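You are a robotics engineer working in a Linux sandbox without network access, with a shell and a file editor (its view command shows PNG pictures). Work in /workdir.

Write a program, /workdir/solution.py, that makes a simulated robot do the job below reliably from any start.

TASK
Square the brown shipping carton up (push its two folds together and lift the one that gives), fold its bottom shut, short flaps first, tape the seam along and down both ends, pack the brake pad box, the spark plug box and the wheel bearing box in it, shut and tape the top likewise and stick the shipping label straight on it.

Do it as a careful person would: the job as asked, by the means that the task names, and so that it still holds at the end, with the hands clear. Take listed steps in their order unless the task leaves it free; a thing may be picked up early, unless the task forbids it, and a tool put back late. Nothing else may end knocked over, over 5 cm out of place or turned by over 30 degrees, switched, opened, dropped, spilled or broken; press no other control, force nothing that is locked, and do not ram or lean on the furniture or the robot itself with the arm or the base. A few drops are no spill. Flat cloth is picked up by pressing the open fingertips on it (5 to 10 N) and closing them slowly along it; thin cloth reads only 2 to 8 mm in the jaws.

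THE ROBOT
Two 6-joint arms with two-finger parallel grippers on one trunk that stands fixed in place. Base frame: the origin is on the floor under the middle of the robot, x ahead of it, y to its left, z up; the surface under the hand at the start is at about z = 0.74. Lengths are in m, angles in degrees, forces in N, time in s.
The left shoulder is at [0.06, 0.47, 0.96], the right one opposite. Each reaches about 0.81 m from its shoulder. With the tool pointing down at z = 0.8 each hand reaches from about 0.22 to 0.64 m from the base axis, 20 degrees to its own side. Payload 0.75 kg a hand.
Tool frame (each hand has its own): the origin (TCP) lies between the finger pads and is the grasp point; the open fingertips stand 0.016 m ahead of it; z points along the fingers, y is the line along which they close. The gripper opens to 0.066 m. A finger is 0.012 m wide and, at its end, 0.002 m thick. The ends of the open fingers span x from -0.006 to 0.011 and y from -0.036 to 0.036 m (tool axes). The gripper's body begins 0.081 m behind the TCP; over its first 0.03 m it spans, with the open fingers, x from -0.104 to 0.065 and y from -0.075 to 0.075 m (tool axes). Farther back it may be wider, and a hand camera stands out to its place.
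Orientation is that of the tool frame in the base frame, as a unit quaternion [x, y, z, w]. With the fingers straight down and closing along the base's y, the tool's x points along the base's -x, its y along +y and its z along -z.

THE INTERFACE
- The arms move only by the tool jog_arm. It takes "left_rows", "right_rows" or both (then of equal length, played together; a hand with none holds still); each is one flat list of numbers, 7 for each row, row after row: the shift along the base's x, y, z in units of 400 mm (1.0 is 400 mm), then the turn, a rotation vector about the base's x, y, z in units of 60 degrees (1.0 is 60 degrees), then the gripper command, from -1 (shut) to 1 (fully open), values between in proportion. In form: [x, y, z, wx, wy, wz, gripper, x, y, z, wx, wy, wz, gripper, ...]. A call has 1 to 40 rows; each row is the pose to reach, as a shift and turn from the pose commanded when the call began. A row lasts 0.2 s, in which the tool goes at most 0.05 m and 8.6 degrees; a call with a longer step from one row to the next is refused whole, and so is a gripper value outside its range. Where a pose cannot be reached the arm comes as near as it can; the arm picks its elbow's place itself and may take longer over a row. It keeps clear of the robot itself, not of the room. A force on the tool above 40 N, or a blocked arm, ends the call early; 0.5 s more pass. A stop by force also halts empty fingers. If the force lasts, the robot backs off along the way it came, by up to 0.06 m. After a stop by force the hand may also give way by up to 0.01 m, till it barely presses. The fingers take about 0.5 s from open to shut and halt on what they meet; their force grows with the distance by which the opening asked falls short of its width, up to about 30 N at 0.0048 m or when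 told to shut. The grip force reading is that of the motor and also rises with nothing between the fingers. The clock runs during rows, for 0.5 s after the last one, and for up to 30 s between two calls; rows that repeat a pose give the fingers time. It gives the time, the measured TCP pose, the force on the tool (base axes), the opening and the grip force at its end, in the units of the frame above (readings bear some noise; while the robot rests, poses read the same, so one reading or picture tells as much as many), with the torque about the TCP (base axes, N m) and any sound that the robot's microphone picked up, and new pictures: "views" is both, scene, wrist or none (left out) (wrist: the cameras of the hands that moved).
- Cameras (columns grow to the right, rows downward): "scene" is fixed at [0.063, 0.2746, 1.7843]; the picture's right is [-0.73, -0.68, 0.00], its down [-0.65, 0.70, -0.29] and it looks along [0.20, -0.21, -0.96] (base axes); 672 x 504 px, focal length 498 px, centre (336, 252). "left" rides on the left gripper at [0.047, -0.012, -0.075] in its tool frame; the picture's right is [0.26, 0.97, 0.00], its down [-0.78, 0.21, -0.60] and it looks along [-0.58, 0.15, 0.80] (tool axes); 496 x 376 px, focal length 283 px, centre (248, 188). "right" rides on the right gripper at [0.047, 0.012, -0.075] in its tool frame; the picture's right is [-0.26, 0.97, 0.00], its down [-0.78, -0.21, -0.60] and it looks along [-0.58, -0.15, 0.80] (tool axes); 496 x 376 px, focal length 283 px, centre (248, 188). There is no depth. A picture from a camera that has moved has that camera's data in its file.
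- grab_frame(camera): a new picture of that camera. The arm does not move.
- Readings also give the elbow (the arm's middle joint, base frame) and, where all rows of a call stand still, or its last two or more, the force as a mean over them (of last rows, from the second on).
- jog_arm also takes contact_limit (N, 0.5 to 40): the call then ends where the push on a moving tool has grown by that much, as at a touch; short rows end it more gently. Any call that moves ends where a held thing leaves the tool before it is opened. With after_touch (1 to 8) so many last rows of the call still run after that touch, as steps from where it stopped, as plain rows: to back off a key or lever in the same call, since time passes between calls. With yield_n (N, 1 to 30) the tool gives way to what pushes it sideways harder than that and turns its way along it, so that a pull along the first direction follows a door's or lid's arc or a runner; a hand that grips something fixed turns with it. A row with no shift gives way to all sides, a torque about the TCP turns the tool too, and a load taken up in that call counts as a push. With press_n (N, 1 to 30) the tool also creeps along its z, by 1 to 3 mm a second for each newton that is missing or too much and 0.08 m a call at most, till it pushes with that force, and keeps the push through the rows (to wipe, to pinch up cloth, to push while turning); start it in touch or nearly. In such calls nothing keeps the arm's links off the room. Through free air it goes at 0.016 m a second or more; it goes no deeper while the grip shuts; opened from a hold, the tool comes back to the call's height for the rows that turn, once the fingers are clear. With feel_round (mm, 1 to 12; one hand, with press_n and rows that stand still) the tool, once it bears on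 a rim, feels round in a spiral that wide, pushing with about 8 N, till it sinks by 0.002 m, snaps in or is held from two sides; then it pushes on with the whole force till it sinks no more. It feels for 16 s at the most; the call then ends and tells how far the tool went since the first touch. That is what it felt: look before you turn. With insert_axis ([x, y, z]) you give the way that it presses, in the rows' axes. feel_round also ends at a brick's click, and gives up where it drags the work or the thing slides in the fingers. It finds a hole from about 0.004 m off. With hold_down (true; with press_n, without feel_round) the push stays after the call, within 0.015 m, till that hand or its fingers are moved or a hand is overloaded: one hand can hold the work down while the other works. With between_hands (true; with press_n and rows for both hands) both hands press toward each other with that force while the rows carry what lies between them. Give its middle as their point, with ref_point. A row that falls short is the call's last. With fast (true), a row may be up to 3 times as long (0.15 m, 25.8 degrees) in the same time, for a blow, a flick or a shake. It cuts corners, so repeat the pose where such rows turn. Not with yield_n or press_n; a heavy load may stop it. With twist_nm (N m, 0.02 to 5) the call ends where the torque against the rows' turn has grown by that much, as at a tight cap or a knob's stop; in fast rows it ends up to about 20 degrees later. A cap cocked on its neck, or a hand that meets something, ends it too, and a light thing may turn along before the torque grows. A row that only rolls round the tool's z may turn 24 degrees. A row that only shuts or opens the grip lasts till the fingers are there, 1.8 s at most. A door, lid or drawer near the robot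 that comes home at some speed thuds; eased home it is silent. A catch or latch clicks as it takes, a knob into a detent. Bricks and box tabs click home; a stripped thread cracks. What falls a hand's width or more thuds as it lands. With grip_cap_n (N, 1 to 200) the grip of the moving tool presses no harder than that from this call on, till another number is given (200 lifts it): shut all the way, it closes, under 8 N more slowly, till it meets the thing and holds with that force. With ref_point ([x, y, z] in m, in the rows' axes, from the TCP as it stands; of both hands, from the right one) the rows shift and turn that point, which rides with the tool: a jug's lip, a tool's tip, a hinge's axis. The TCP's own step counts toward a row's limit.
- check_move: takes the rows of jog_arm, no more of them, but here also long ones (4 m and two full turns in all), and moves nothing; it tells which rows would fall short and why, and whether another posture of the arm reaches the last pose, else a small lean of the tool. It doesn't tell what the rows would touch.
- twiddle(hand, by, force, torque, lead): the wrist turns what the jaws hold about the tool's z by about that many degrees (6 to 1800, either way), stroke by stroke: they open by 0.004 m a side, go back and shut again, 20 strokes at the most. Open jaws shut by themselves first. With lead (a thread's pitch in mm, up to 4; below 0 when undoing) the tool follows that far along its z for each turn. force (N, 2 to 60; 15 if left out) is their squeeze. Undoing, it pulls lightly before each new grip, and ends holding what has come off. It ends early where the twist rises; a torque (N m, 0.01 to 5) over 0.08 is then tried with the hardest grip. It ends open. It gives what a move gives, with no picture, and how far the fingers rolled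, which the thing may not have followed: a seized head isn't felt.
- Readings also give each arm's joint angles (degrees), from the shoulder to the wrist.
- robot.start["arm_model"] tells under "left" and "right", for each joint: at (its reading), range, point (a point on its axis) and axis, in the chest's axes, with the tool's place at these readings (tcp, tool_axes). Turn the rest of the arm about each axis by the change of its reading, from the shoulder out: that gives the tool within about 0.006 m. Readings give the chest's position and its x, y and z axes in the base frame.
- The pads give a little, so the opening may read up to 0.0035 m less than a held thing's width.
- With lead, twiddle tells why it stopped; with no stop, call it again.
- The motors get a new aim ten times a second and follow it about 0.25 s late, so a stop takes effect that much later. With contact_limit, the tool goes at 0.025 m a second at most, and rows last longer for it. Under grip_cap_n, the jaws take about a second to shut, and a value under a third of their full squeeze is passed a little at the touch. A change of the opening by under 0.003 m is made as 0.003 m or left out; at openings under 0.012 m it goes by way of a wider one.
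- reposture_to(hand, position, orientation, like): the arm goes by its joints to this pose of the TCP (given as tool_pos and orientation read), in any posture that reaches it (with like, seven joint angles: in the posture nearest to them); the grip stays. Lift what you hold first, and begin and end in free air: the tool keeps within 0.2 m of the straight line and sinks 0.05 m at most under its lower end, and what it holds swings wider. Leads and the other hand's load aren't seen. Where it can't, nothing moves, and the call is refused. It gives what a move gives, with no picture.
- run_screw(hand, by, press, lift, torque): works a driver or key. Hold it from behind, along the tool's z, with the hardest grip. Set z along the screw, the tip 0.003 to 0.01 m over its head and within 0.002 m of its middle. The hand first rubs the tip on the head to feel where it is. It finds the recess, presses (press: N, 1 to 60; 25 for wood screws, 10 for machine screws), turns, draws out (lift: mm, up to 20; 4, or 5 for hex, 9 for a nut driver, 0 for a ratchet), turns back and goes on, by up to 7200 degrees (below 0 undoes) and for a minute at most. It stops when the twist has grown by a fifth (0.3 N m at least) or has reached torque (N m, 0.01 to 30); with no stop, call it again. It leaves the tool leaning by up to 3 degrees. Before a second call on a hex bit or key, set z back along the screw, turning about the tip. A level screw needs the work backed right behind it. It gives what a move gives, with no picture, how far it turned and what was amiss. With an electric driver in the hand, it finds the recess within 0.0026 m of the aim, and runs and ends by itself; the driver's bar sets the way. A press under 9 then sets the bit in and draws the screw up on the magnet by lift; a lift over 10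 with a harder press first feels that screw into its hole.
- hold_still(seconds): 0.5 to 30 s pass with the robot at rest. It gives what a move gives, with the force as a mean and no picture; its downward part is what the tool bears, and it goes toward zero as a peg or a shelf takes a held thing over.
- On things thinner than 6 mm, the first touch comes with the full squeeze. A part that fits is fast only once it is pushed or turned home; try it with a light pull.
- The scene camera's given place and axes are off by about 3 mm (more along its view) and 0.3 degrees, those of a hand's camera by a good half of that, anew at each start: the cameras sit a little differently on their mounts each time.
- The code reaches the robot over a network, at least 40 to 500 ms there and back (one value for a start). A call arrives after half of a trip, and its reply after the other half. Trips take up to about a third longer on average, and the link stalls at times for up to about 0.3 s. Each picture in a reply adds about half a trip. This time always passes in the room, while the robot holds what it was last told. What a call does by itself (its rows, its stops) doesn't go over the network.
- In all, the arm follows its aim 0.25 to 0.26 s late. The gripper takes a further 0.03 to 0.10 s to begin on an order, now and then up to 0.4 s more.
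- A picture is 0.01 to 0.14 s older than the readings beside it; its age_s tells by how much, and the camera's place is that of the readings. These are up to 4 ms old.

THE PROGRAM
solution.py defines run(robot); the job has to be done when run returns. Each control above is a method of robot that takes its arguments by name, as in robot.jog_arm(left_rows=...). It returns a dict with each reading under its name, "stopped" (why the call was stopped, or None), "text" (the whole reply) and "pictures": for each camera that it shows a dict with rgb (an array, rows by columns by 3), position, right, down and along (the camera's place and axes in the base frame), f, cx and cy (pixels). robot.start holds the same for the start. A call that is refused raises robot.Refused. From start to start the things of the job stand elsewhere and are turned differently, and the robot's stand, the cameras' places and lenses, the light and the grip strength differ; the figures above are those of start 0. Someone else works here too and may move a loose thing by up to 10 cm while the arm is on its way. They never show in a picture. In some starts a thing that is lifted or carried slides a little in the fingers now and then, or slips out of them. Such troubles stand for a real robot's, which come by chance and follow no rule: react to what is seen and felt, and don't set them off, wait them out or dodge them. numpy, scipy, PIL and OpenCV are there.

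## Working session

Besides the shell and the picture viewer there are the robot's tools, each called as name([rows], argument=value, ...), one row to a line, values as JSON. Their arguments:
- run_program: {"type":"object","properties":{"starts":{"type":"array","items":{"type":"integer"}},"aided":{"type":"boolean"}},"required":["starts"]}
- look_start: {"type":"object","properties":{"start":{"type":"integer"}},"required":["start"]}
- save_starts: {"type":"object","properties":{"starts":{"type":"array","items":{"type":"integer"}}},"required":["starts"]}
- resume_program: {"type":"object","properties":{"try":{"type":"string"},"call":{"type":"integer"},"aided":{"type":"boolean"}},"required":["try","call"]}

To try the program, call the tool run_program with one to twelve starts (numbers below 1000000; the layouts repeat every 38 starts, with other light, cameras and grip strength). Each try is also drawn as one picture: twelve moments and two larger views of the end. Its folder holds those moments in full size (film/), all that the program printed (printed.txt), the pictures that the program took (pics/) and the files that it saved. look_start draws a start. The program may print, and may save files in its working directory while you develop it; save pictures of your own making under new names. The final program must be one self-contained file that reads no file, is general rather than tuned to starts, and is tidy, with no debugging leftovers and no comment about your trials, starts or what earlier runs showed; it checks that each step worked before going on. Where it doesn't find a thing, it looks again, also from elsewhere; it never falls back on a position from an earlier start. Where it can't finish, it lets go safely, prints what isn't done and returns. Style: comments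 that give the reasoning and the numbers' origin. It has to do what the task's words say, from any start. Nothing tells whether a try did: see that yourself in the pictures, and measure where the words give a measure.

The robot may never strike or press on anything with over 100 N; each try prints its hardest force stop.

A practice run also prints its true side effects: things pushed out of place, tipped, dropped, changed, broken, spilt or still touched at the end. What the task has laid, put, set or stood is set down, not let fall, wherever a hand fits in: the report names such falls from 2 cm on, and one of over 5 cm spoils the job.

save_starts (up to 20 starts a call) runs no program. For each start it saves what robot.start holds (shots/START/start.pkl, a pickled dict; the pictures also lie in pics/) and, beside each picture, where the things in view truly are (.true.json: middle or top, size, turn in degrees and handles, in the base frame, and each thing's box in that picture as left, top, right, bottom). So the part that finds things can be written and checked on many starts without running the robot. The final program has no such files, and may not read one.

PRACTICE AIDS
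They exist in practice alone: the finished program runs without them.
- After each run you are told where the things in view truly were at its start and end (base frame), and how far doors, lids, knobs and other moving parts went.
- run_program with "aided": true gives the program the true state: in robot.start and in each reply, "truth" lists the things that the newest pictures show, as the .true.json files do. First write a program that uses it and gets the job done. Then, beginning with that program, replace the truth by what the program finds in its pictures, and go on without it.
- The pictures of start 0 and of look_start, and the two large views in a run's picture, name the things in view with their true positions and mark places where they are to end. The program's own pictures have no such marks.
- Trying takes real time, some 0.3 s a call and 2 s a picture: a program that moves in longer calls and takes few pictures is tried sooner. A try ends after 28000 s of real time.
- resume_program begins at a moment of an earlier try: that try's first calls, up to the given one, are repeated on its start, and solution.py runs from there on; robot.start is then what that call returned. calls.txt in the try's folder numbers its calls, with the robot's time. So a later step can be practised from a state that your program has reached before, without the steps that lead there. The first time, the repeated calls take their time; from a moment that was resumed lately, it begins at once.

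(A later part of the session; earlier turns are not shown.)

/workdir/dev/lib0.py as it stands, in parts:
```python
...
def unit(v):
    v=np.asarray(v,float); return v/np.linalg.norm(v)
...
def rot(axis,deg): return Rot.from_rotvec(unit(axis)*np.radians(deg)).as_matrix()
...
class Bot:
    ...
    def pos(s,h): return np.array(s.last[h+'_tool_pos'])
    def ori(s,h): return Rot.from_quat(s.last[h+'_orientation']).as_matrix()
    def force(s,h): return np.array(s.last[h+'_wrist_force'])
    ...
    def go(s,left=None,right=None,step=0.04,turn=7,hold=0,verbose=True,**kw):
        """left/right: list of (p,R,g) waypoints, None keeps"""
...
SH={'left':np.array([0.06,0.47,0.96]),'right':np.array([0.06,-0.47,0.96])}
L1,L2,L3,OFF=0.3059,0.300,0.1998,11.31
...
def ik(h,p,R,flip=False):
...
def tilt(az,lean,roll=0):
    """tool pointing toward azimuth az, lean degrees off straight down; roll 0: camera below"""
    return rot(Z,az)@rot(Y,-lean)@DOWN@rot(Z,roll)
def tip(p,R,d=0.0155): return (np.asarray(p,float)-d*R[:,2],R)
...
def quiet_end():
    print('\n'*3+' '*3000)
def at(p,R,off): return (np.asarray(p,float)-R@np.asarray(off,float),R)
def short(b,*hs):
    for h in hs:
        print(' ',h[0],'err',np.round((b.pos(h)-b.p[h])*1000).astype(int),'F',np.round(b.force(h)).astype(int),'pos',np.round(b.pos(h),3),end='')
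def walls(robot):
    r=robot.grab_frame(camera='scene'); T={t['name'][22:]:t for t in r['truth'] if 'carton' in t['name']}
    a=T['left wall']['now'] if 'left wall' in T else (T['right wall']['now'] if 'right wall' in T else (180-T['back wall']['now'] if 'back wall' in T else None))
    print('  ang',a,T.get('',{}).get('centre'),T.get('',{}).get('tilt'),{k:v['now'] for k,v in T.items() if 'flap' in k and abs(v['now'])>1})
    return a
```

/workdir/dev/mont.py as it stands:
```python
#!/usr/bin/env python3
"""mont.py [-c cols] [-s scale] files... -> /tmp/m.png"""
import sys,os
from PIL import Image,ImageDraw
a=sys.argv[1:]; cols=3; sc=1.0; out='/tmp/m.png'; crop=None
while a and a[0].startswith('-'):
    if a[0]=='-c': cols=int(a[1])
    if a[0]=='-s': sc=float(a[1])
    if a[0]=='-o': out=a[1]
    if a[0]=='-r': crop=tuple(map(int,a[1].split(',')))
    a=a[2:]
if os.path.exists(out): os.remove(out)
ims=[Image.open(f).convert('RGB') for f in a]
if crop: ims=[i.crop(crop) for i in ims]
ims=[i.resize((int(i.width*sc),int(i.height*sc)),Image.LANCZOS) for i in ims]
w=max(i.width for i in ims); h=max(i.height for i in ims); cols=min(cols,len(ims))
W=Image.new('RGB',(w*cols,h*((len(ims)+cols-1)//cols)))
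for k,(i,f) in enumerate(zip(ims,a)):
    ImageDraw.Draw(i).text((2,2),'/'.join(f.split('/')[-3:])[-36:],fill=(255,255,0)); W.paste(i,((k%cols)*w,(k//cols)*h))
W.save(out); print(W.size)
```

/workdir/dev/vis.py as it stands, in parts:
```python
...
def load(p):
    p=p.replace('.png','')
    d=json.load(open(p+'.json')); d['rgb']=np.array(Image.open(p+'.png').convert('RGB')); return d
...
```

```bash
cd /workdir/runs; cd $(ls | tail -1); grep -v '^ *$' printed.txt | cut -c1-320; cd pics; /workdir/dev/mont.py -c 4 -s .7 $(ls *right.png | sed -n '2,9p')
```

```text
[ 64.70727794  36.23999    101.9222358  -47.20792836  38.02787964
  11.77515014]
right hand would fall short: row 1 (row 1: the arm would meet the robot's body; short by 0.025 m and 0.0 degrees; no clear posture reaches the last pose from here; it does with the tool turned by [0.0, 15.0, 0.0] degrees about the base axes)
  l err [-2 -1 11] F [-2  2 10] pos [0.486 0.157 0.764]  r err [ 2 -2  9] F [-2 -3  9] pos [ 0.328 -0.087  0.77 ]  ang 2.0 [0.459, 0.054, 0.742] 0 {}
  r err [-6 -5 -7] F [ 1  2 -4] pos [ 0.326 -0.09   0.771]  ang 2.0 [0.459, 0.054, 0.742] 0 {}
  r err [-5 -5  2] F [-3 -6  2] pos [ 0.349 -0.09   0.78 ]  ang 2.0 [0.459, 0.054, 0.742] 0 {}
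  r err [-6 -7 -9] F [-1  0 -4] pos [ 0.347 -0.092  0.786]  ang 2.0 [0.459, 0.054, 0.742] 0 {}
  r err [ -6  -7 -10] F [-1  0 -3] pos [ 0.356 -0.092  0.805]  ang 2.0 [0.459, 0.054, 0.742] 0 {}
  r err [ -6  -6 -10] F [ 0 -1 -4] pos [ 0.371 -0.091  0.825]  ang 2.0 [0.459, 0.053, 0.742] 0 {}
  r err [-5 -4 -7] F [-2 -3 -1] pos [ 0.396 -0.089  0.843]  ang 2.0 [0.459, 0.053, 0.742] 0 {}
  r err [-5 -3  1] F [-5 -5  0] pos [ 0.417 -0.088  0.856]  ang 2.0 [0.46, 0.053, 0.742] 0 {}
  r err [-1 -3 -7] F [ 5  6 -2] pos [ 0.401 -0.088  0.853]  ang 2.0 [0.46, 0.053, 0.742] 0 {}
  r err [ 0 -3 -6] F [ 5  6 -2] pos [ 0.372 -0.088  0.854]  ang 2.0 [0.46, 0.053, 0.742] 0 {}
  r err [ 0 -2 -5] F [ 4  6 -2] pos [ 0.342 -0.087  0.855]  ang 2.0 [0.46, 0.053, 0.742] 0 {}
(1388, 526)
```

View /tmp/m.png

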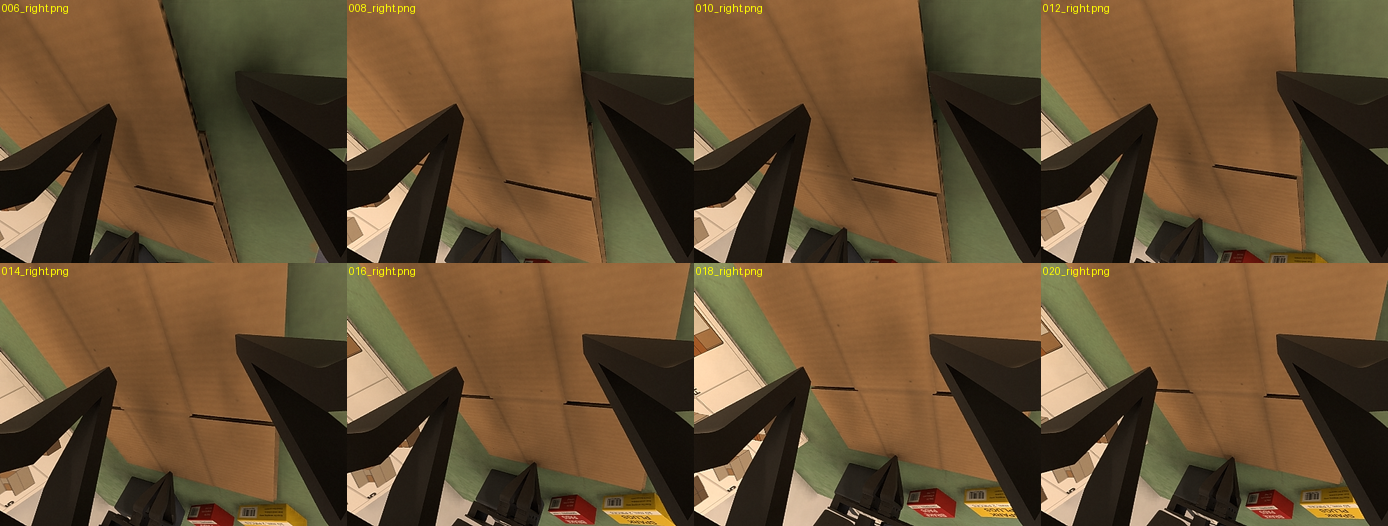

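```bash
cd /workdir/dev; cat > e5.py <<'EOF'
def run(robot):
    import pickle
    b=Bot(robot); rng=np.random.default_rng(0); log=[]
    def fk(h,q):
        s=1 if h=='right' else -1
        B=rot(Z,s*q[0]); F=B@rot(Y,q[1]+q[2]); R=F@rot(Z,s*q[3])@rot(Y,q[4])@rot(Z,s*q[5])
        return SH[h]+L1*(B@rot(Y,q[1]+OFF))[:,2]+L2*F[:,2]+L3*R[:,2],R
    for i in range(70):
        w={}
        for h,s in (('left',1),('right',-1)):
            while True:
                if i%5==0:
                    p=np.array([rng.uniform(0.28,0.5),s*rng.uniform(0.17,0.4),rng.uniform(0.92,1.15)]); R=tilt(-s*rng.uniform(20,70),rng.uniform(0,40),rng.uniform(-60,60))
                else:
                    sc=[0,0.03,0.01,0.005,0.015][i%5]
                    p=b.p[h]+rng.normal(size=3)*sc*0.6; R=rot(rng.normal(size=3),sc*100)@b.R[h]
                q=ik(h,p,R)
                if q is not None and q[4]>20 and q[4]<115 and q[2]>30 and p[2]>0.9 and s*p[1]>0.15 and p[0]<0.52: break
            w[h]=(p,R,1)
        q0={h:np.delete(b.last[h+'_joint angles'],2) for h in w}
        b.go(**w,verbose=False,hold=int(rng.integers(0,3)))
        for h in w: log.append(dict(h=h,q0=q0[h],qc=ik(h,b.p[h],b.R[h]),q=np.delete(b.last[h+'_joint angles'],2),qm=ik(h,b.pos(h),b.ori(h)),F=b.force(h),M=b.last[h+'_moment'],p=b.p[h],pm=b.pos(h)))
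    pickle.dump(log,open('log.pkl','wb'))
    r=robot.jog_arm(right_rows=sum([[0.1*k,-0.05*k,0,0,0,0,1] for k in range(1,12)],[]))
    print(r['stopped']); print(r['text'])
    quiet_end()
EOF
cat lib0.py e5.py > ../solution.py
```

```text
(no output)
```

run_program(starts=[7])

```text
start 7: the program ran to its end; ended at 123 s after 71 calls; force stops 0; side effects: none; picture: runs/011_start7/film.png
truly, at the start (base frame, m): brown shipping carton middle [0.458, 0.055, 0.742], turned -90.0 degrees; brake pad box middle [0.442, 0.303, 0.755], turned 40.0 degrees; brown shipping carton inside top [0.413, 0.055, 0.828], turned -90.0 degrees; spark plug box middle [0.332, 0.224, 0.752], turned 38.0 degrees; wheel bearing box middle [0.323, -0.34, 0.752], turned -84.0 degrees; shipping label middle [0.543, 0.305, 0.815], turned -90.0 degrees; brown shipping carton back bottom flap middle [0.364, -0.115, 0.752], turned to 0.0 degrees (shut 90.0, open 0.0); brown shipping carton back wall middle [0.458, -0.115, 0.752], turned to 178.0 degrees (shut 90.0, open 0.0); brown shipping carton front bottom flap middle [0.364, 0.055, 0.742], turned to 0.0 degrees (shut 90.0, open 0.0); brown shipping carton left bottom flap middle [0.368, 0.09, 0.749], turned to 0.0 degrees (shut 90.0, open 0.0); brown shipping carton left wall middle [0.458, 0.09, 0.749], turned to 2.0 degrees (shut 90.0, open 0.0); brown shipping carton back top flap middle [0.552, -0.115, 0.752], turned to 0.0 degrees (shut 90.0, open 0.0); label feeder middle [0.569, 0.305, 0.777], turned -90.0 degrees; brown shipping carton left top flap middle [0.548, 0.09, 0.749], turned to 0.0 degrees (shut 90.0, open 0.0); brown shipping carton front top flap middle [0.552, 0.055, 0.742], turned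 to 0.0 degrees (shut 90.0, open 0.0); red tape gun middle [0.482, -0.381, 0.769], turned 10.0 degrees
truly, at the end (base frame, m): brown shipping carton middle [0.458, 0.055, 0.742], turned -90.0 degrees; brake pad box middle [0.442, 0.303, 0.755], turned 40.0 degrees; brown shipping carton inside top [0.413, 0.055, 0.828], turned -90.0 degrees; spark plug box middle [0.332, 0.224, 0.752], turned 38.0 degrees; wheel bearing box middle [0.323, -0.34, 0.752], turned -84.0 degrees; shipping label middle [0.543, 0.305, 0.815], turned -90.0 degrees; label feeder middle [0.569, 0.305, 0.777], turned -90.0 degrees; brown shipping carton left wall middle [0.458, 0.09, 0.749], turned to 2.0 degrees (shut 90.0, open 0.0); brown shipping carton left bottom flap middle [0.368, 0.09, 0.749], turned to 0.0 degrees (shut 90.0, open 0.0); brown shipping carton left top flap middle [0.548, 0.09, 0.749], turned to 0.0 degrees (shut 90.0, open 0.0); brown shipping carton front bottom flap middle [0.364, 0.055, 0.742], turned to 0.0 degrees (shut 90.0, open 0.0); brown shipping carton front top flap middle [0.552, 0.055, 0.742], turned to 0.0 degrees (shut 90.0, open 0.0); red tape gun middle [0.482, -0.381, 0.769], turned 10.0 degrees
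truly, parts that move: brown shipping carton back bottom flap turns from 90 (shut) to 0 (open) degrees: 0 at the start, 0 to 0 on the way, 0 at the end; brown shipping carton back wall turns from 90 (shut) to 0 (open) degrees: 178 at the start, 178 to 178 on the way, 178 at the end; brown shipping carton front bottom flap turns from 90 (shut) to 0 (open) degrees: 0 at the start, 0 to 0 on the way, 0 at the end; brown shipping carton left bottom flap turns from 90 (shut) to 0 (open) degrees: 0 at the start, 0 to 0 on the way, 0 at the end; brown shipping carton left wall turns from 90 (shut) to 0 (open) degrees: 2 at the start, 2 to 2 on the way, 2 at the end; brown shipping carton back top flap turns from 90 (shut) to 0 (open) degrees: 0 at the start, 0 to 0 on the way, 0 at the end; brown shipping carton left top flap turns from 90 (shut) to 0 (open) degrees: 0 at the start, 0 to 0 on the way, 0 at the end; brown shipping carton front top flap turns from 90 (shut) to 0 (open) degrees: 0 at the start, 0 to 0 on the way, 0 at the end
```

```bash
cd /workdir/runs; cd $(ls | tail -1); grep -v '^ *$' printed.txt | grep -v '^left_\|^right_\|^chest' | cut -c1-320; python3 - <<'EOF'
import pickle,numpy as np,cv2
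L=pickle.load(open('log.pkl','rb'))
im=np.full((600,1500,3),255,np.uint8)
for r,h in enumerate(('left','right')):
  D=[l for l in L if l['h']==h]
  print(h,'ik vs joints',np.round(np.mean([l['qm']-l['q'] for l in D],0),2),np.round(np.std([l['qm']-l['q'] for l in D],0),2))
  for j in range(6):
    ox,oy=125+250*j,150+300*r
    cv2.line(im,(ox-120,oy),(ox+120,oy),(0,0,0)); cv2.line(im,(ox,oy-140),(ox,oy+140),(0,0,0))
    for k in (-1,1): cv2.line(im,(ox-120,oy+k*80),(ox+120,oy+k*80),(200,200,200))
    for l in D:
        d=l['qc'][j]-l['q0'][j]; e=l['qc'][j]-l['q'][j]
        cv2.circle(im,(int(ox+np.clip(d,-4,4)*28),int(oy-e*80)),2,(255,0,0) if abs(d)<4 else (0,0,255),-1)
cv2.imwrite('/tmp/a.png',im)
EOF
```

```text
None
time_s: 122.4
right hand out of reach, approached as far as the arm can: row 5 (row 5: the arm is stretched; short by 0.024 m and 0.0 degrees)
right joints allow a turn about the tool's z of: [250.0, -100.0]
left ik vs joints [-0.01 -0.1   0.11  0.02 -0.05  0.02] [0.05 0.04 0.06 0.09 0.06 0.1 ]
right ik vs joints [-0.   -0.1   0.11  0.01 -0.04  0.03] [0.04 0.05 0.06 0.09 0.08 0.1 ]
```

View /tmp/a.png

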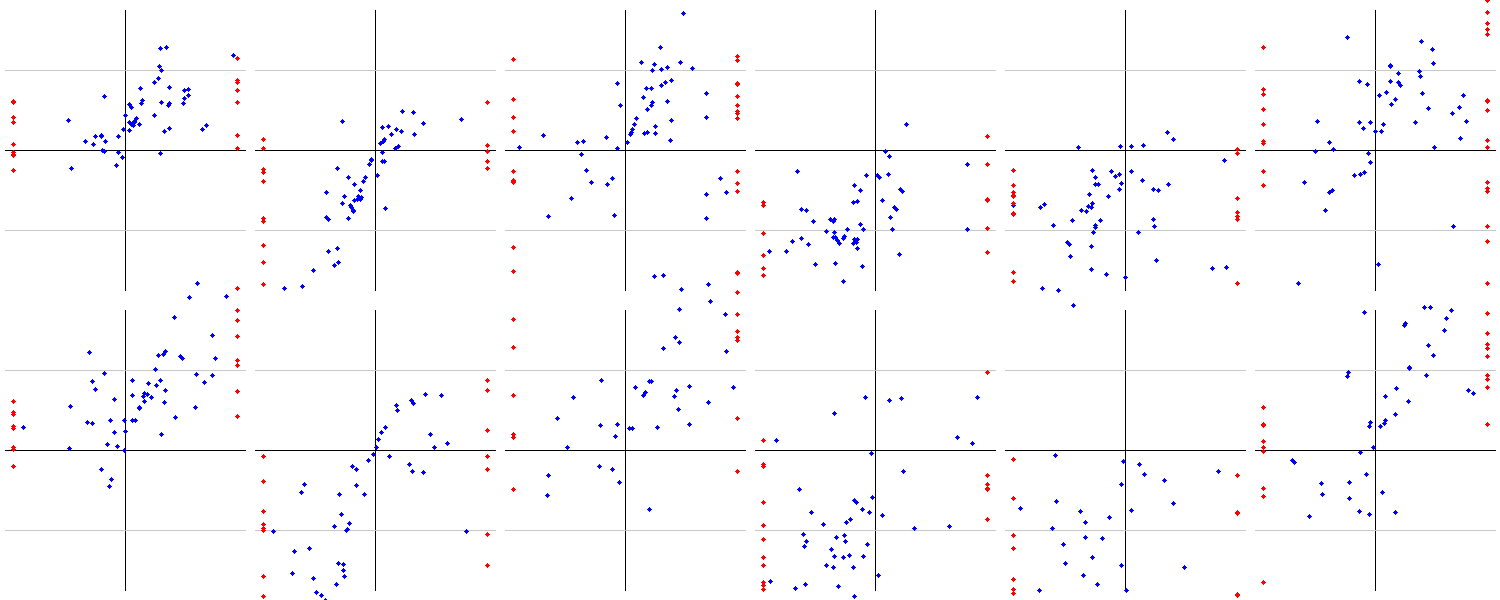

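```bash
cd /workdir/runs; cd $(ls | tail -1); cat > /tmp/fit.py <<'EOF'
import pickle,numpy as np,cv2,sys
sys.path.insert(0,'/workdir/dev')
from lib0 import *
from scipy.optimize import least_squares
def fk(h,q):
    s=1 if h=='right' else -1
    B=rot(Z,s*q[0]); F=B@rot(Y,q[1]+q[2]); R=F@rot(Z,s*q[3])@rot(Y,q[4])@rot(Z,s*q[5])
    return SH[h]+L1*(B@rot(Y,q[1]+OFF))[:,2]+L2*F[:,2]+L3*R[:,2],R
L=pickle.load(open('log.pkl','rb'))
im=np.full((600,1500,3),255,np.uint8)
for r,h in enumerate(('left','right')):
  D=[l for l in L if l['h']==h]
  PR=[fk(h,l['qc']) for l in D]; Q=np.array([l['qm'] for l in D])
  def qc(x): return np.array([ik(h,p+x[:3]/1000,R@Rot.from_rotvec(np.radians(x[3:6])).as_matrix()) for p,R in PR])
  def res(x):
    C=qc(x); d=C[1:]-Q[:-1]; return ((C-Q)[1:]-np.clip(d,-x[6:12],x[6:12])).ravel()
  x=least_squares(res,np.r_[np.zeros(6),np.ones(6)*.4],loss='soft_l1',f_scale=.2).x
  print(h,np.round(x,2),np.round(res(x).reshape(-1,6).std(0),2))
  C=qc(x)
  for j in range(6):
    ox,oy=125+250*j,150+300*r
    cv2.line(im,(ox-120,oy),(ox+120,oy),(0,0,0)); cv2.line(im,(ox,oy-140),(ox,oy+140),(0,0,0))
    for k in (-1,1): cv2.line(im,(ox-120,oy+k*80),(ox+120,oy+k*80),(200,200,200))
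    for i in range(1,len(D)):
        d=C[i,j]-Q[i-1,j]; e=C[i,j]-Q[i,j]
        cv2.circle(im,(int(ox+np.clip(d,-4,4)*28),int(oy-e*80)),2,(255,0,0) if abs(d)<4 else (0,0,255),-1)
  # torque from wrench readings against lag
  T=[]
  for l in D:
    q=l['qm']; p,R=fk(h,q); t=[]
    for j in range(6):
        dq=np.zeros(6); dq[j]=0.01; p2,R2=fk(h,q+dq)
        t.append((l['F']@(p2-p)+np.array(l['M'])@Rot.from_matrix(R2@R.T).as_rotvec())/np.radians(0.01))
    T.append(t)
  T=np.array(T); E=np.radians(C-Q)
  for j in range(6):
    k=np.polyfit(E[:,j],T[:,j],1); print(' j',j,'k',np.round(k,2),'res',np.round((T[:,j]-np.polyval(k,E[:,j])).std(),2),'sd',np.round(T[:,j].std(),2))
cv2.imwrite('/tmp/a.png',im)
EOF
python3 /tmp/fit.py
```

```text
left [-0.88  0.4   6.99  0.7  -0.78 -0.09  0.26  1.26  0.42  0.13  0.18  0.36] [0.19 0.63 0.23 0.3  0.21 0.35]
 j 0 k [-22.47  -0.03] res 0.27 sd 0.3
 j 1 k [-6.11 -0.1 ] res 0.54 sd 0.54
 j 2 k [-131.15   -0.39] res 0.83 sd 1.37
 j 3 k [ 4.   -0.01] res 0.16 sd 0.16
 j 4 k [11.35 -0.06] res 0.8 sd 0.8
 j 5 k [-4.32  0.01] res 0.05 sd 0.06
right [ 1.16  0.81  8.17 -1.19 -0.71  0.04  0.26  0.63  0.68  0.18  0.2   0.35] [0.15 0.33 0.4  0.22 0.24 0.27]
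 j 0 k [-39.65   0.05] res 0.29 sd 0.35
 j 1 k [10.69  0.25] res 0.62 sd 0.63
 j 2 k [-148.03   -1.29] res 0.72 sd 1.64
 j 3 k [ 7.32 -0.06] res 0.16 sd 0.16
 j 4 k [74.49  0.34] res 0.93 sd 0.99
 j 5 k [-5.75 -0.  ] res 0.04 sd 0.06
```

View /tmp/a.png

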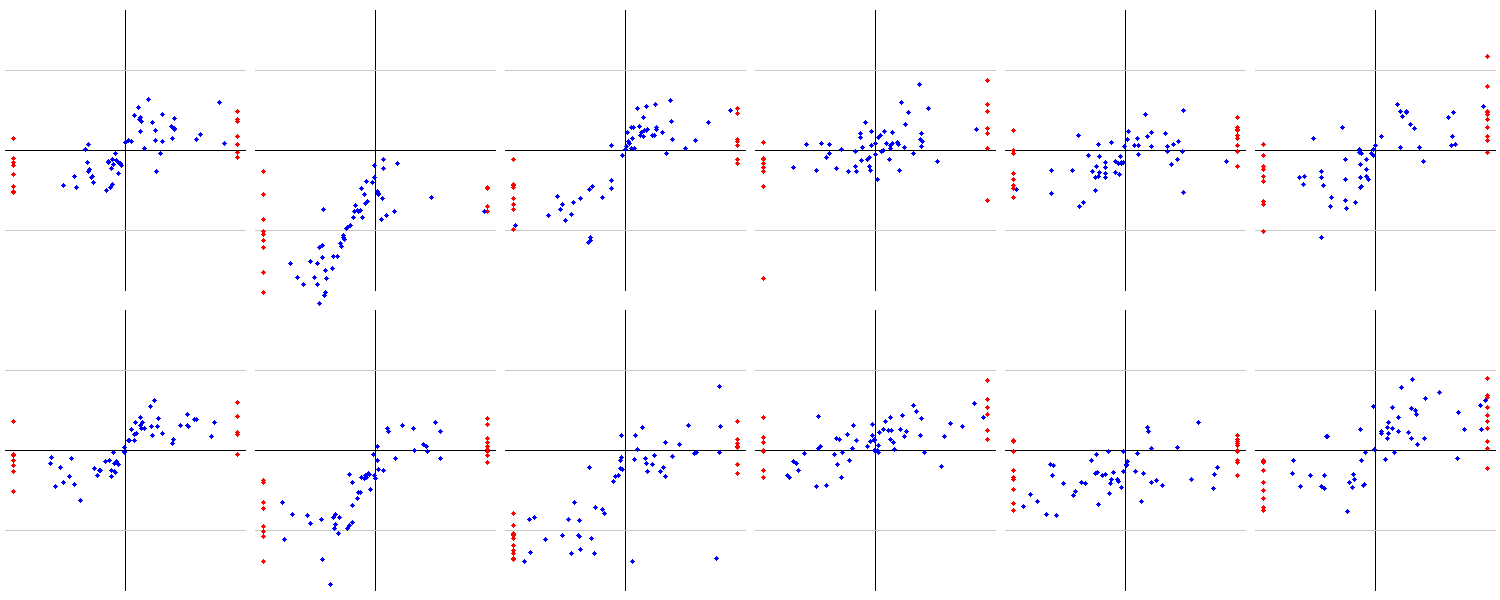

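```bash
cd /workdir/dev
cat >> lib0.py <<'EOF'
def settle(b,tol=0.0012,n=5,**targets):
    for i in range(n):
        w={}
        for h,t in targets.items():
            e=t[0]-b.pos(h); er=Rot.from_matrix(t[1]@b.ori(h).T)
            if np.linalg.norm(e)>tol or np.degrees(er.magnitude())>1: w[h]=(b.p[h]+e,er.as_matrix()@b.R[h])
        if not w: break
        b.go(**w,verbose=False,step=0.01)
def goto(b,step=0.04,tol=0.0012,**targets):
    b.go(**targets,verbose=False,step=step); settle(b,tol=tol,**targets)
def touch(b,h,d,reach=0.03,st=0.003,lag=0.006):
    """creep along d till the lag has grown; returns measured position"""
    d=unit(d); e0=None; hist=[]
    for i in range(int(reach/st)+4):
        b.go(**{h:(b.p[h]+d*st,)},verbose=False); hist.append(b.pos(h)@d)
        if len(hist)>3 and hist[-1]-hist[-4]<st*0.7: break
    return b.pos(h)
EOF
cat > e3.py <<'EOF'
def run(robot):
    b=Bot(robot)
    cx,cy=0.458,0.055
    RL=tilt(-90,10,0); RR=tilt(0,30,-90)
    s=np.sign(RR[2,1]); off=[0,-s*0.033,0.0155]
    kw=dict(verbose=False); y=cy-0.14; e=cx-0.137
    b.go(left=tip([cx+0.03,cy+0.10,0.86],RL)+(-1,),right=at([e-0.015,y,0.86],RR,off)+(1,),**kw)
    b.go(left=tip([cx+0.03,cy+0.10,0.738],RL),right=at([e-0.015,y,0.75],RR,off),step=0.02,hold=2,**kw)
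    settle(b,right=at([e-0.012,y,0.75],RR,off))
    p=touch(b,'right',-Z); dz=(p+b.ori('right')@off)[2]-0.74; print('dz',dz)
    for d,z in ((-0.012,0.746),(-0.002,0.746),(0.004,0.746)):
        goto(b,right=at([e+d,y,z+dz],RR,off),step=0.005)
        short(b,'right'); a=walls(robot)
    p0=b.p['right']
    for d,z in ((0.006,0.005),(0.008,0.02),(0.02,0.04),(0.035,0.06),(0.06,0.075),(0.08,0.08),(0.06,0.085),(0.03,0.085),(0,0.085)):
        b.go(right=(p0+[d,0,z],),step=0.005,hold=1,views='wrist',**kw)
        short(b,'right'); a=walls(robot)
    quiet_end()
EOF
cat lib0.py e3.py > ../solution.py
```

```text
(no output)
```

run_program(starts=[7], aided=true)

```text
start 7: the program ran to its end; ended at 63 s after 48 calls; force stops 0; side effects: sp carton left is still touched; picture: runs/012_start7/film.png
truly, at the start (base frame, m): brown shipping carton middle [0.458, 0.055, 0.742], turned -90.0 degrees; brake pad box middle [0.442, 0.303, 0.755], turned 40.0 degrees; brown shipping carton inside top [0.413, 0.055, 0.828], turned -90.0 degrees; spark plug box middle [0.332, 0.224, 0.752], turned 38.0 degrees; wheel bearing box middle [0.323, -0.34, 0.752], turned -84.0 degrees; shipping label middle [0.543, 0.305, 0.815], turned -90.0 degrees; brown shipping carton back bottom flap middle [0.364, -0.115, 0.752], turned to 0.0 degrees (shut 90.0, open 0.0); brown shipping carton back wall middle [0.458, -0.115, 0.752], turned to 178.0 degrees (shut 90.0, open 0.0); brown shipping carton front bottom flap middle [0.364, 0.055, 0.742], turned to 0.0 degrees (shut 90.0, open 0.0); brown shipping carton left bottom flap middle [0.368, 0.09, 0.749], turned to 0.0 degrees (shut 90.0, open 0.0); brown shipping carton left wall middle [0.458, 0.09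, 0.749], turned to 2.0 degrees (shut 90.0, open 0.0); brown shipping carton back top flap middle [0.552, -0.115, 0.752], turned to 0.0 degrees (shut 90.0, open 0.0); label feeder middle [0.569, 0.305, 0.777], turned -90.0 degrees; brown shipping carton left top flap middle [0.548, 0.09, 0.749], turned to 0.0 degrees (shut 90.0, open 0.0); brown shipping carton front top flap middle [0.552, 0.055, 0.742], turned to 0.0 degrees (shut 90.0, open 0.0); red tape gun middle [0.482, -0.381, 0.769], turned 10.0 degrees
truly, at the end (base frame, m): brown shipping carton middle [0.46, 0.053, 0.742], turned -90.0 degrees; brake pad box middle [0.442, 0.303, 0.755], turned 40.0 degrees; brown shipping carton inside top [0.415, 0.053, 0.828], turned -90.0 degrees; spark plug box middle [0.332, 0.224, 0.752], turned 38.0 degrees; wheel bearing box middle [0.323, -0.34, 0.752], turned -84.0 degrees; shipping label middle [0.543, 0.305, 0.815], turned -90.0 degrees; brown shipping carton left wall middle [0.46, 0.088, 0.749], turned to 2.0 degrees (shut 90.0, open 0.0); brown shipping carton left top flap middle [0.55, 0.087, 0.749], turned to 0.0 degrees (shut 90.0, open 0.0); brown shipping carton back bottom flap middle [0.365, -0.116, 0.752], turned to -0.1 degrees (shut 90.0, open 0.0); brown shipping carton front top flap middle [0.554, 0.052, 0.742], turned to 0.0 degrees (shut 90.0, open 0.0); brown shipping carton left bottom flap middle [0.37, 0.089, 0.749], turned to 0.0 degrees (shut 90.0, open 0.0); brown shipping carton back wall middle [0.458, -0.117, 0.752], turned to 178.0 degrees (shut 90.0, open 0.0); brown shipping carton front bottom flap middle [0.366, 0.054, 0.742], turned to 0.0 degrees (shut 90.0, open 0.0); label feeder middle [0.569, 0.305, 0.777], turned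 -90.0 degrees; brown shipping carton back top flap middle [0.552, -0.118, 0.752], turned to 0.0 degrees (shut 90.0, open 0.0); red tape gun middle [0.482, -0.381, 0.769], turned 10.0 degrees
truly, parts that move: brown shipping carton back bottom flap turns from 90 (shut) to 0 (open) degrees: 0 at the start, -0.1 to 0 on the way, -0.1 at the end; brown shipping carton back wall turns from 90 (shut) to 0 (open) degrees: 178 at the start, 178 to 178 on the way, 178 at the end; brown shipping carton front bottom flap turns from 90 (shut) to 0 (open) degrees: 0 at the start, 0 to 0 on the way, 0 at the end; brown shipping carton left bottom flap turns from 90 (shut) to 0 (open) degrees: 0 at the start, 0 to 0 on the way, 0 at the end; brown shipping carton left wall turns from 90 (shut) to 0 (open) degrees: 2 at the start, 2 to 2 on the way, 2 at the end; brown shipping carton back top flap turns from 90 (shut) to 0 (open) degrees: 0 at the start, 0 to 0 on the way, 0 at the end; brown shipping carton left top flap turns from 90 (shut) to 0 (open) degrees: 0 at the start, 0 to 0 on the way, 0 at the end; brown shipping carton front top flap turns from 90 (shut) to 0 (open) degrees: 0 at the start, 0 to 0 on the way, 0 at the end
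```

```bash
cd /workdir/runs; cd $(ls | tail -1); grep -v '^ *$' printed.txt | cut -c1-320; cd pics; /workdir/dev/mont.py -c 4 -s .7 $(ls *right.png | sed -n '2,9p')
```

```text
dz 0.0011001400855501497
  r err [-2 -9 -7] F [ 0  0 -3] pos [ 0.33  -0.086  0.777]  ang 2.0 [0.459, 0.053, 0.742] 0 {}
  r err [ 0 -6  2] F [-2 -5  1] pos [ 0.34  -0.085  0.777]  ang 2.0 [0.46, 0.053, 0.742] 0 {}
  r err [-4 -5  1] F [-2 -1  1] pos [ 0.345 -0.084  0.777]  ang 2.0 [0.46, 0.053, 0.742] 0 {}
  r err [-6 -6 -2] F [-2 -4  0] pos [ 0.349 -0.085  0.778]  ang 2.0 [0.46, 0.053, 0.742] 0 {}
  r err [-7 -8 -9] F [-2  0 -4] pos [ 0.35  -0.087  0.786]  ang 2.0 [0.46, 0.053, 0.742] 0 {}
  r err [ -7  -7 -10] F [-1  0 -3] pos [ 0.362 -0.086  0.805]  ang 2.0 [0.46, 0.053, 0.742] 0 {}
  r err [ -7  -7 -11] F [-1 -1 -4] pos [ 0.377 -0.086  0.824]  ang 2.0 [0.46, 0.053, 0.742] 0 {}
  r err [-7 -4 -8] F [-2 -3 -1] pos [ 0.402 -0.084  0.843]  ang 2.0 [0.46, 0.053, 0.742] 0 {}
  r err [-6 -2  0] F [-5 -5  1] pos [ 0.423 -0.082  0.855]  ang 2.0 [0.46, 0.053, 0.742] 0 {}
  r err [ -1  -3 -10] F [ 4  6 -2] pos [ 0.408 -0.082  0.851]  ang 2.0 [0.46, 0.053, 0.742] 0 {}
  r err [-1 -3 -7] F [ 4  6 -2] pos [ 0.378 -0.083  0.854]  ang 2.0 [0.46, 0.053, 0.742] 0 {}
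  r err [ 0 -3 -6] F [ 4  6 -3] pos [ 0.348 -0.083  0.854]  ang 2.0 [0.46, 0.053, 0.742] 0 {}
(1388, 526)
```

View /tmp/m.png

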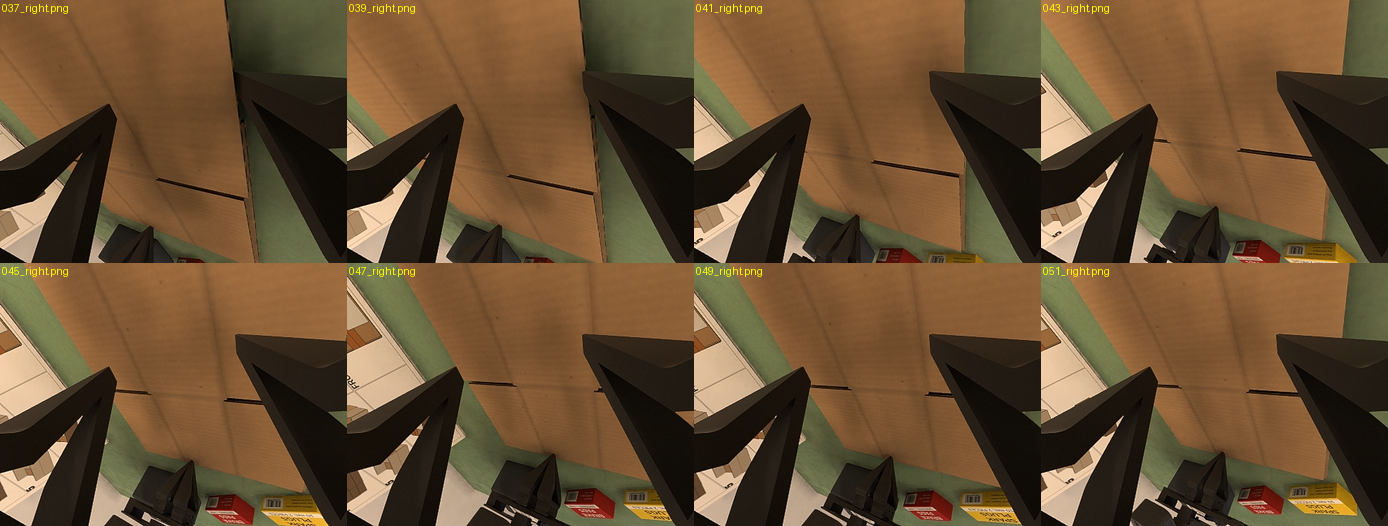

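```bash
cd /workdir/dev; sed -i 's/for d,z in ((-0.012,0.746),(-0.002,0.746),(0.004,0.746)):/for d,z in ((-0.012,0.745),(0.004,0.745),(0.018,0.745)):/; s/((0.006,0.005),(0.008,0.02),(0.02,0.04),(0.035,0.06),(0.06,0.075),(0.08,0.08),(0.06,0.085),(0.03,0.085),(0,0.085))/((0.002,0.005),(0.008,0.02),(0.025,0.04),(0.045,0.055),(0.065,0.07),(0.085,0.07),(0.06,0.07),(0.03,0.07),(-0.01,0.07))/' e3.py; cat lib0.py e3.py > ../solution.py
```

```text
(no output)
```

run_program(starts=[7], aided=true)

```text
start 7: the program ran to its end; ended at 62 s after 47 calls; force stops 0; side effects: sp carton left is still touched; picture: runs/013_start7/film.png
truly, at the start (base frame, m): brown shipping carton middle [0.458, 0.055, 0.742], turned -90.0 degrees; brake pad box middle [0.442, 0.303, 0.755], turned 40.0 degrees; brown shipping carton inside top [0.413, 0.055, 0.828], turned -90.0 degrees; spark plug box middle [0.332, 0.224, 0.752], turned 38.0 degrees; wheel bearing box middle [0.323, -0.34, 0.752], turned -84.0 degrees; shipping label middle [0.543, 0.305, 0.815], turned -90.0 degrees; brown shipping carton back bottom flap middle [0.364, -0.115, 0.752], turned to 0.0 degrees (shut 90.0, open 0.0); brown shipping carton back wall middle [0.458, -0.115, 0.752], turned to 178.0 degrees (shut 90.0, open 0.0); brown shipping carton front bottom flap middle [0.364, 0.055, 0.742], turned to 0.0 degrees (shut 90.0, open 0.0); brown shipping carton left bottom flap middle [0.368, 0.09, 0.749], turned to 0.0 degrees (shut 90.0, open 0.0); brown shipping carton left wall middle [0.458, 0.09, 0.749], turned to 2.0 degrees (shut 90.0, open 0.0); brown shipping carton back top flap middle [0.552, -0.115, 0.752], turned to 0.0 degrees (shut 90.0, open 0.0); label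 feeder middle [0.569, 0.305, 0.777], turned -90.0 degrees; brown shipping carton left top flap middle [0.548, 0.09, 0.749], turned to 0.0 degrees (shut 90.0, open 0.0); brown shipping carton front top flap middle [0.552, 0.055, 0.742], turned to 0.0 degrees (shut 90.0, open 0.0); red tape gun middle [0.482, -0.381, 0.769], turned 10.0 degrees
truly, at the end (base frame, m): brown shipping carton middle [0.467, 0.052, 0.742], turned -87.0 degrees; brake pad box middle [0.442, 0.303, 0.755], turned 40.0 degrees; brown shipping carton inside top [0.423, 0.049, 0.828], turned -87.0 degrees; spark plug box middle [0.332, 0.224, 0.752], turned 38.0 degrees; wheel bearing box middle [0.323, -0.34, 0.752], turned -84.0 degrees; shipping label middle [0.543, 0.305, 0.815], turned -90.0 degrees; brown shipping carton left wall middle [0.465, 0.087, 0.749], turned to 2.0 degrees (shut 90.0, open 0.0); brown shipping carton left top flap middle [0.555, 0.091, 0.749], turned to 0.0 degrees (shut 90.0, open 0.0); brown shipping carton back bottom flap middle [0.382, -0.123, 0.753], turned to -1.2 degrees (shut 90.0, open 0.0); brown shipping carton front top flap middle [0.561, 0.056, 0.742], turned to 0.0 degrees (shut 90.0, open 0.0); brown shipping carton left bottom flap middle [0.375, 0.082, 0.749], turned to 0.0 degrees (shut 90.0, open 0.0); brown shipping carton back wall middle [0.476, -0.118, 0.752], turned to 178.0 degrees (shut 90.0, open 0.0); brown shipping carton front bottom flap middle [0.373, 0.047, 0.742], turned to 0.0 degrees (shut 90.0, open 0.0); label feeder middle [0.569, 0.305, 0.777], turned -90.0 degrees; brown shipping carton back top flap middle [0.569, -0.113, 0.752], turned to 0.0 degrees (shut 90.0, open 0.0); red tape gun middle [0.482, -0.381, 0.769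], turned 10.0 degrees
truly, parts that move: brown shipping carton back bottom flap turns from 90 (shut) to 0 (open) degrees: 0 at the start, -2.3 to 0 on the way, -1.2 at the end; brown shipping carton back wall turns from 90 (shut) to 0 (open) degrees: 178 at the start, 178 to 178 on the way, 178 at the end; brown shipping carton front bottom flap turns from 90 (shut) to 0 (open) degrees: 0 at the start, 0 to 0 on the way, 0 at the end; brown shipping carton left bottom flap turns from 90 (shut) to 0 (open) degrees: 0 at the start, 0 to 0 on the way, 0 at the end; brown shipping carton left wall turns from 90 (shut) to 0 (open) degrees: 2 at the start, 2 to 2 on the way, 2 at the end; brown shipping carton back top flap turns from 90 (shut) to 0 (open) degrees: 0 at the start, 0 to 0 on the way, 0 at the end; brown shipping carton left top flap turns from 90 (shut) to 0 (open) degrees: 0 at the start, 0 to 0 on the way, 0 at the end; brown shipping carton front top flap turns from 90 (shut) to 0 (open) degrees: 0 at the start, 0 to 0 on the way, 0 at the end
```

```bash
cd /workdir/runs; cd $(ls | tail -1); grep -v '^ *$' printed.txt | cut -c1-320; cd pics; /workdir/dev/mont.py -c 4 -s .7 $(ls *right.png | sed -n '2,9p')
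```

```text
dz 0.0011001400855501497
  r err [ -2 -10  -5] F [ 0  0 -1] pos [ 0.329 -0.086  0.776]  ang 2.0 [0.459, 0.053, 0.742] 0 {}
  r err [-2 -7  2] F [-2 -5  2] pos [ 0.346 -0.084  0.776]  ang 2.0 [0.46, 0.053, 0.742] 0 {}
  r err [-3 -3  2] F [-1  0  0] pos [ 0.361 -0.083  0.777]  ang 2.0 [0.465, 0.052, 0.742] 0 {}
  r err [-6 -5 -4] F [ 0 -1 -2] pos [ 0.36  -0.085  0.776]  ang 2.0 [0.465, 0.052, 0.742] 0 {}
  r err [ -9  -9 -12] F [-2  0 -5] pos [ 0.362 -0.088  0.782]  ang 2.0 [0.466, 0.052, 0.742] 0 {'back bottom flap': -2.3}
  r err [ -7  -7 -11] F [ 0 -2 -3] pos [ 0.382 -0.086  0.804]  ang 2.0 [0.467, 0.052, 0.742] 0 {'back bottom flap': -1.2}
  r err [ -8  -6 -12] F [-2  0 -3] pos [ 0.401 -0.086  0.818]  ang 2.0 [0.467, 0.052, 0.742] 0 {'back bottom flap': -1.2}
  r err [ -8  -5 -11] F [ 0 -1 -4] pos [ 0.421 -0.085  0.833]  ang 2.0 [0.467, 0.052, 0.742] 0 {'back bottom flap': -1.2}
  r err [-5 -3 -1] F [-5 -6  1] pos [ 0.444 -0.083  0.844]  ang 2.0 [0.467, 0.052, 0.742] 0 {'back bottom flap': -1.2}
  r err [-1 -4 -8] F [ 5  7 -2] pos [ 0.422 -0.083  0.836]  ang 2.0 [0.467, 0.052, 0.742] 0 {'back bottom flap': -1.2}
  r err [ 0 -4 -8] F [ 4  5 -3] pos [ 0.393 -0.084  0.837]  ang 2.0 [0.467, 0.052, 0.742] 0 {'back bottom flap': -1.2}
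  r err [-1 -4 -6] F [ 3  7 -3] pos [ 0.352 -0.084  0.839]  ang 2.0 [0.467, 0.052, 0.742] 0 {'back bottom flap': -1.2}
(1388, 526)
```

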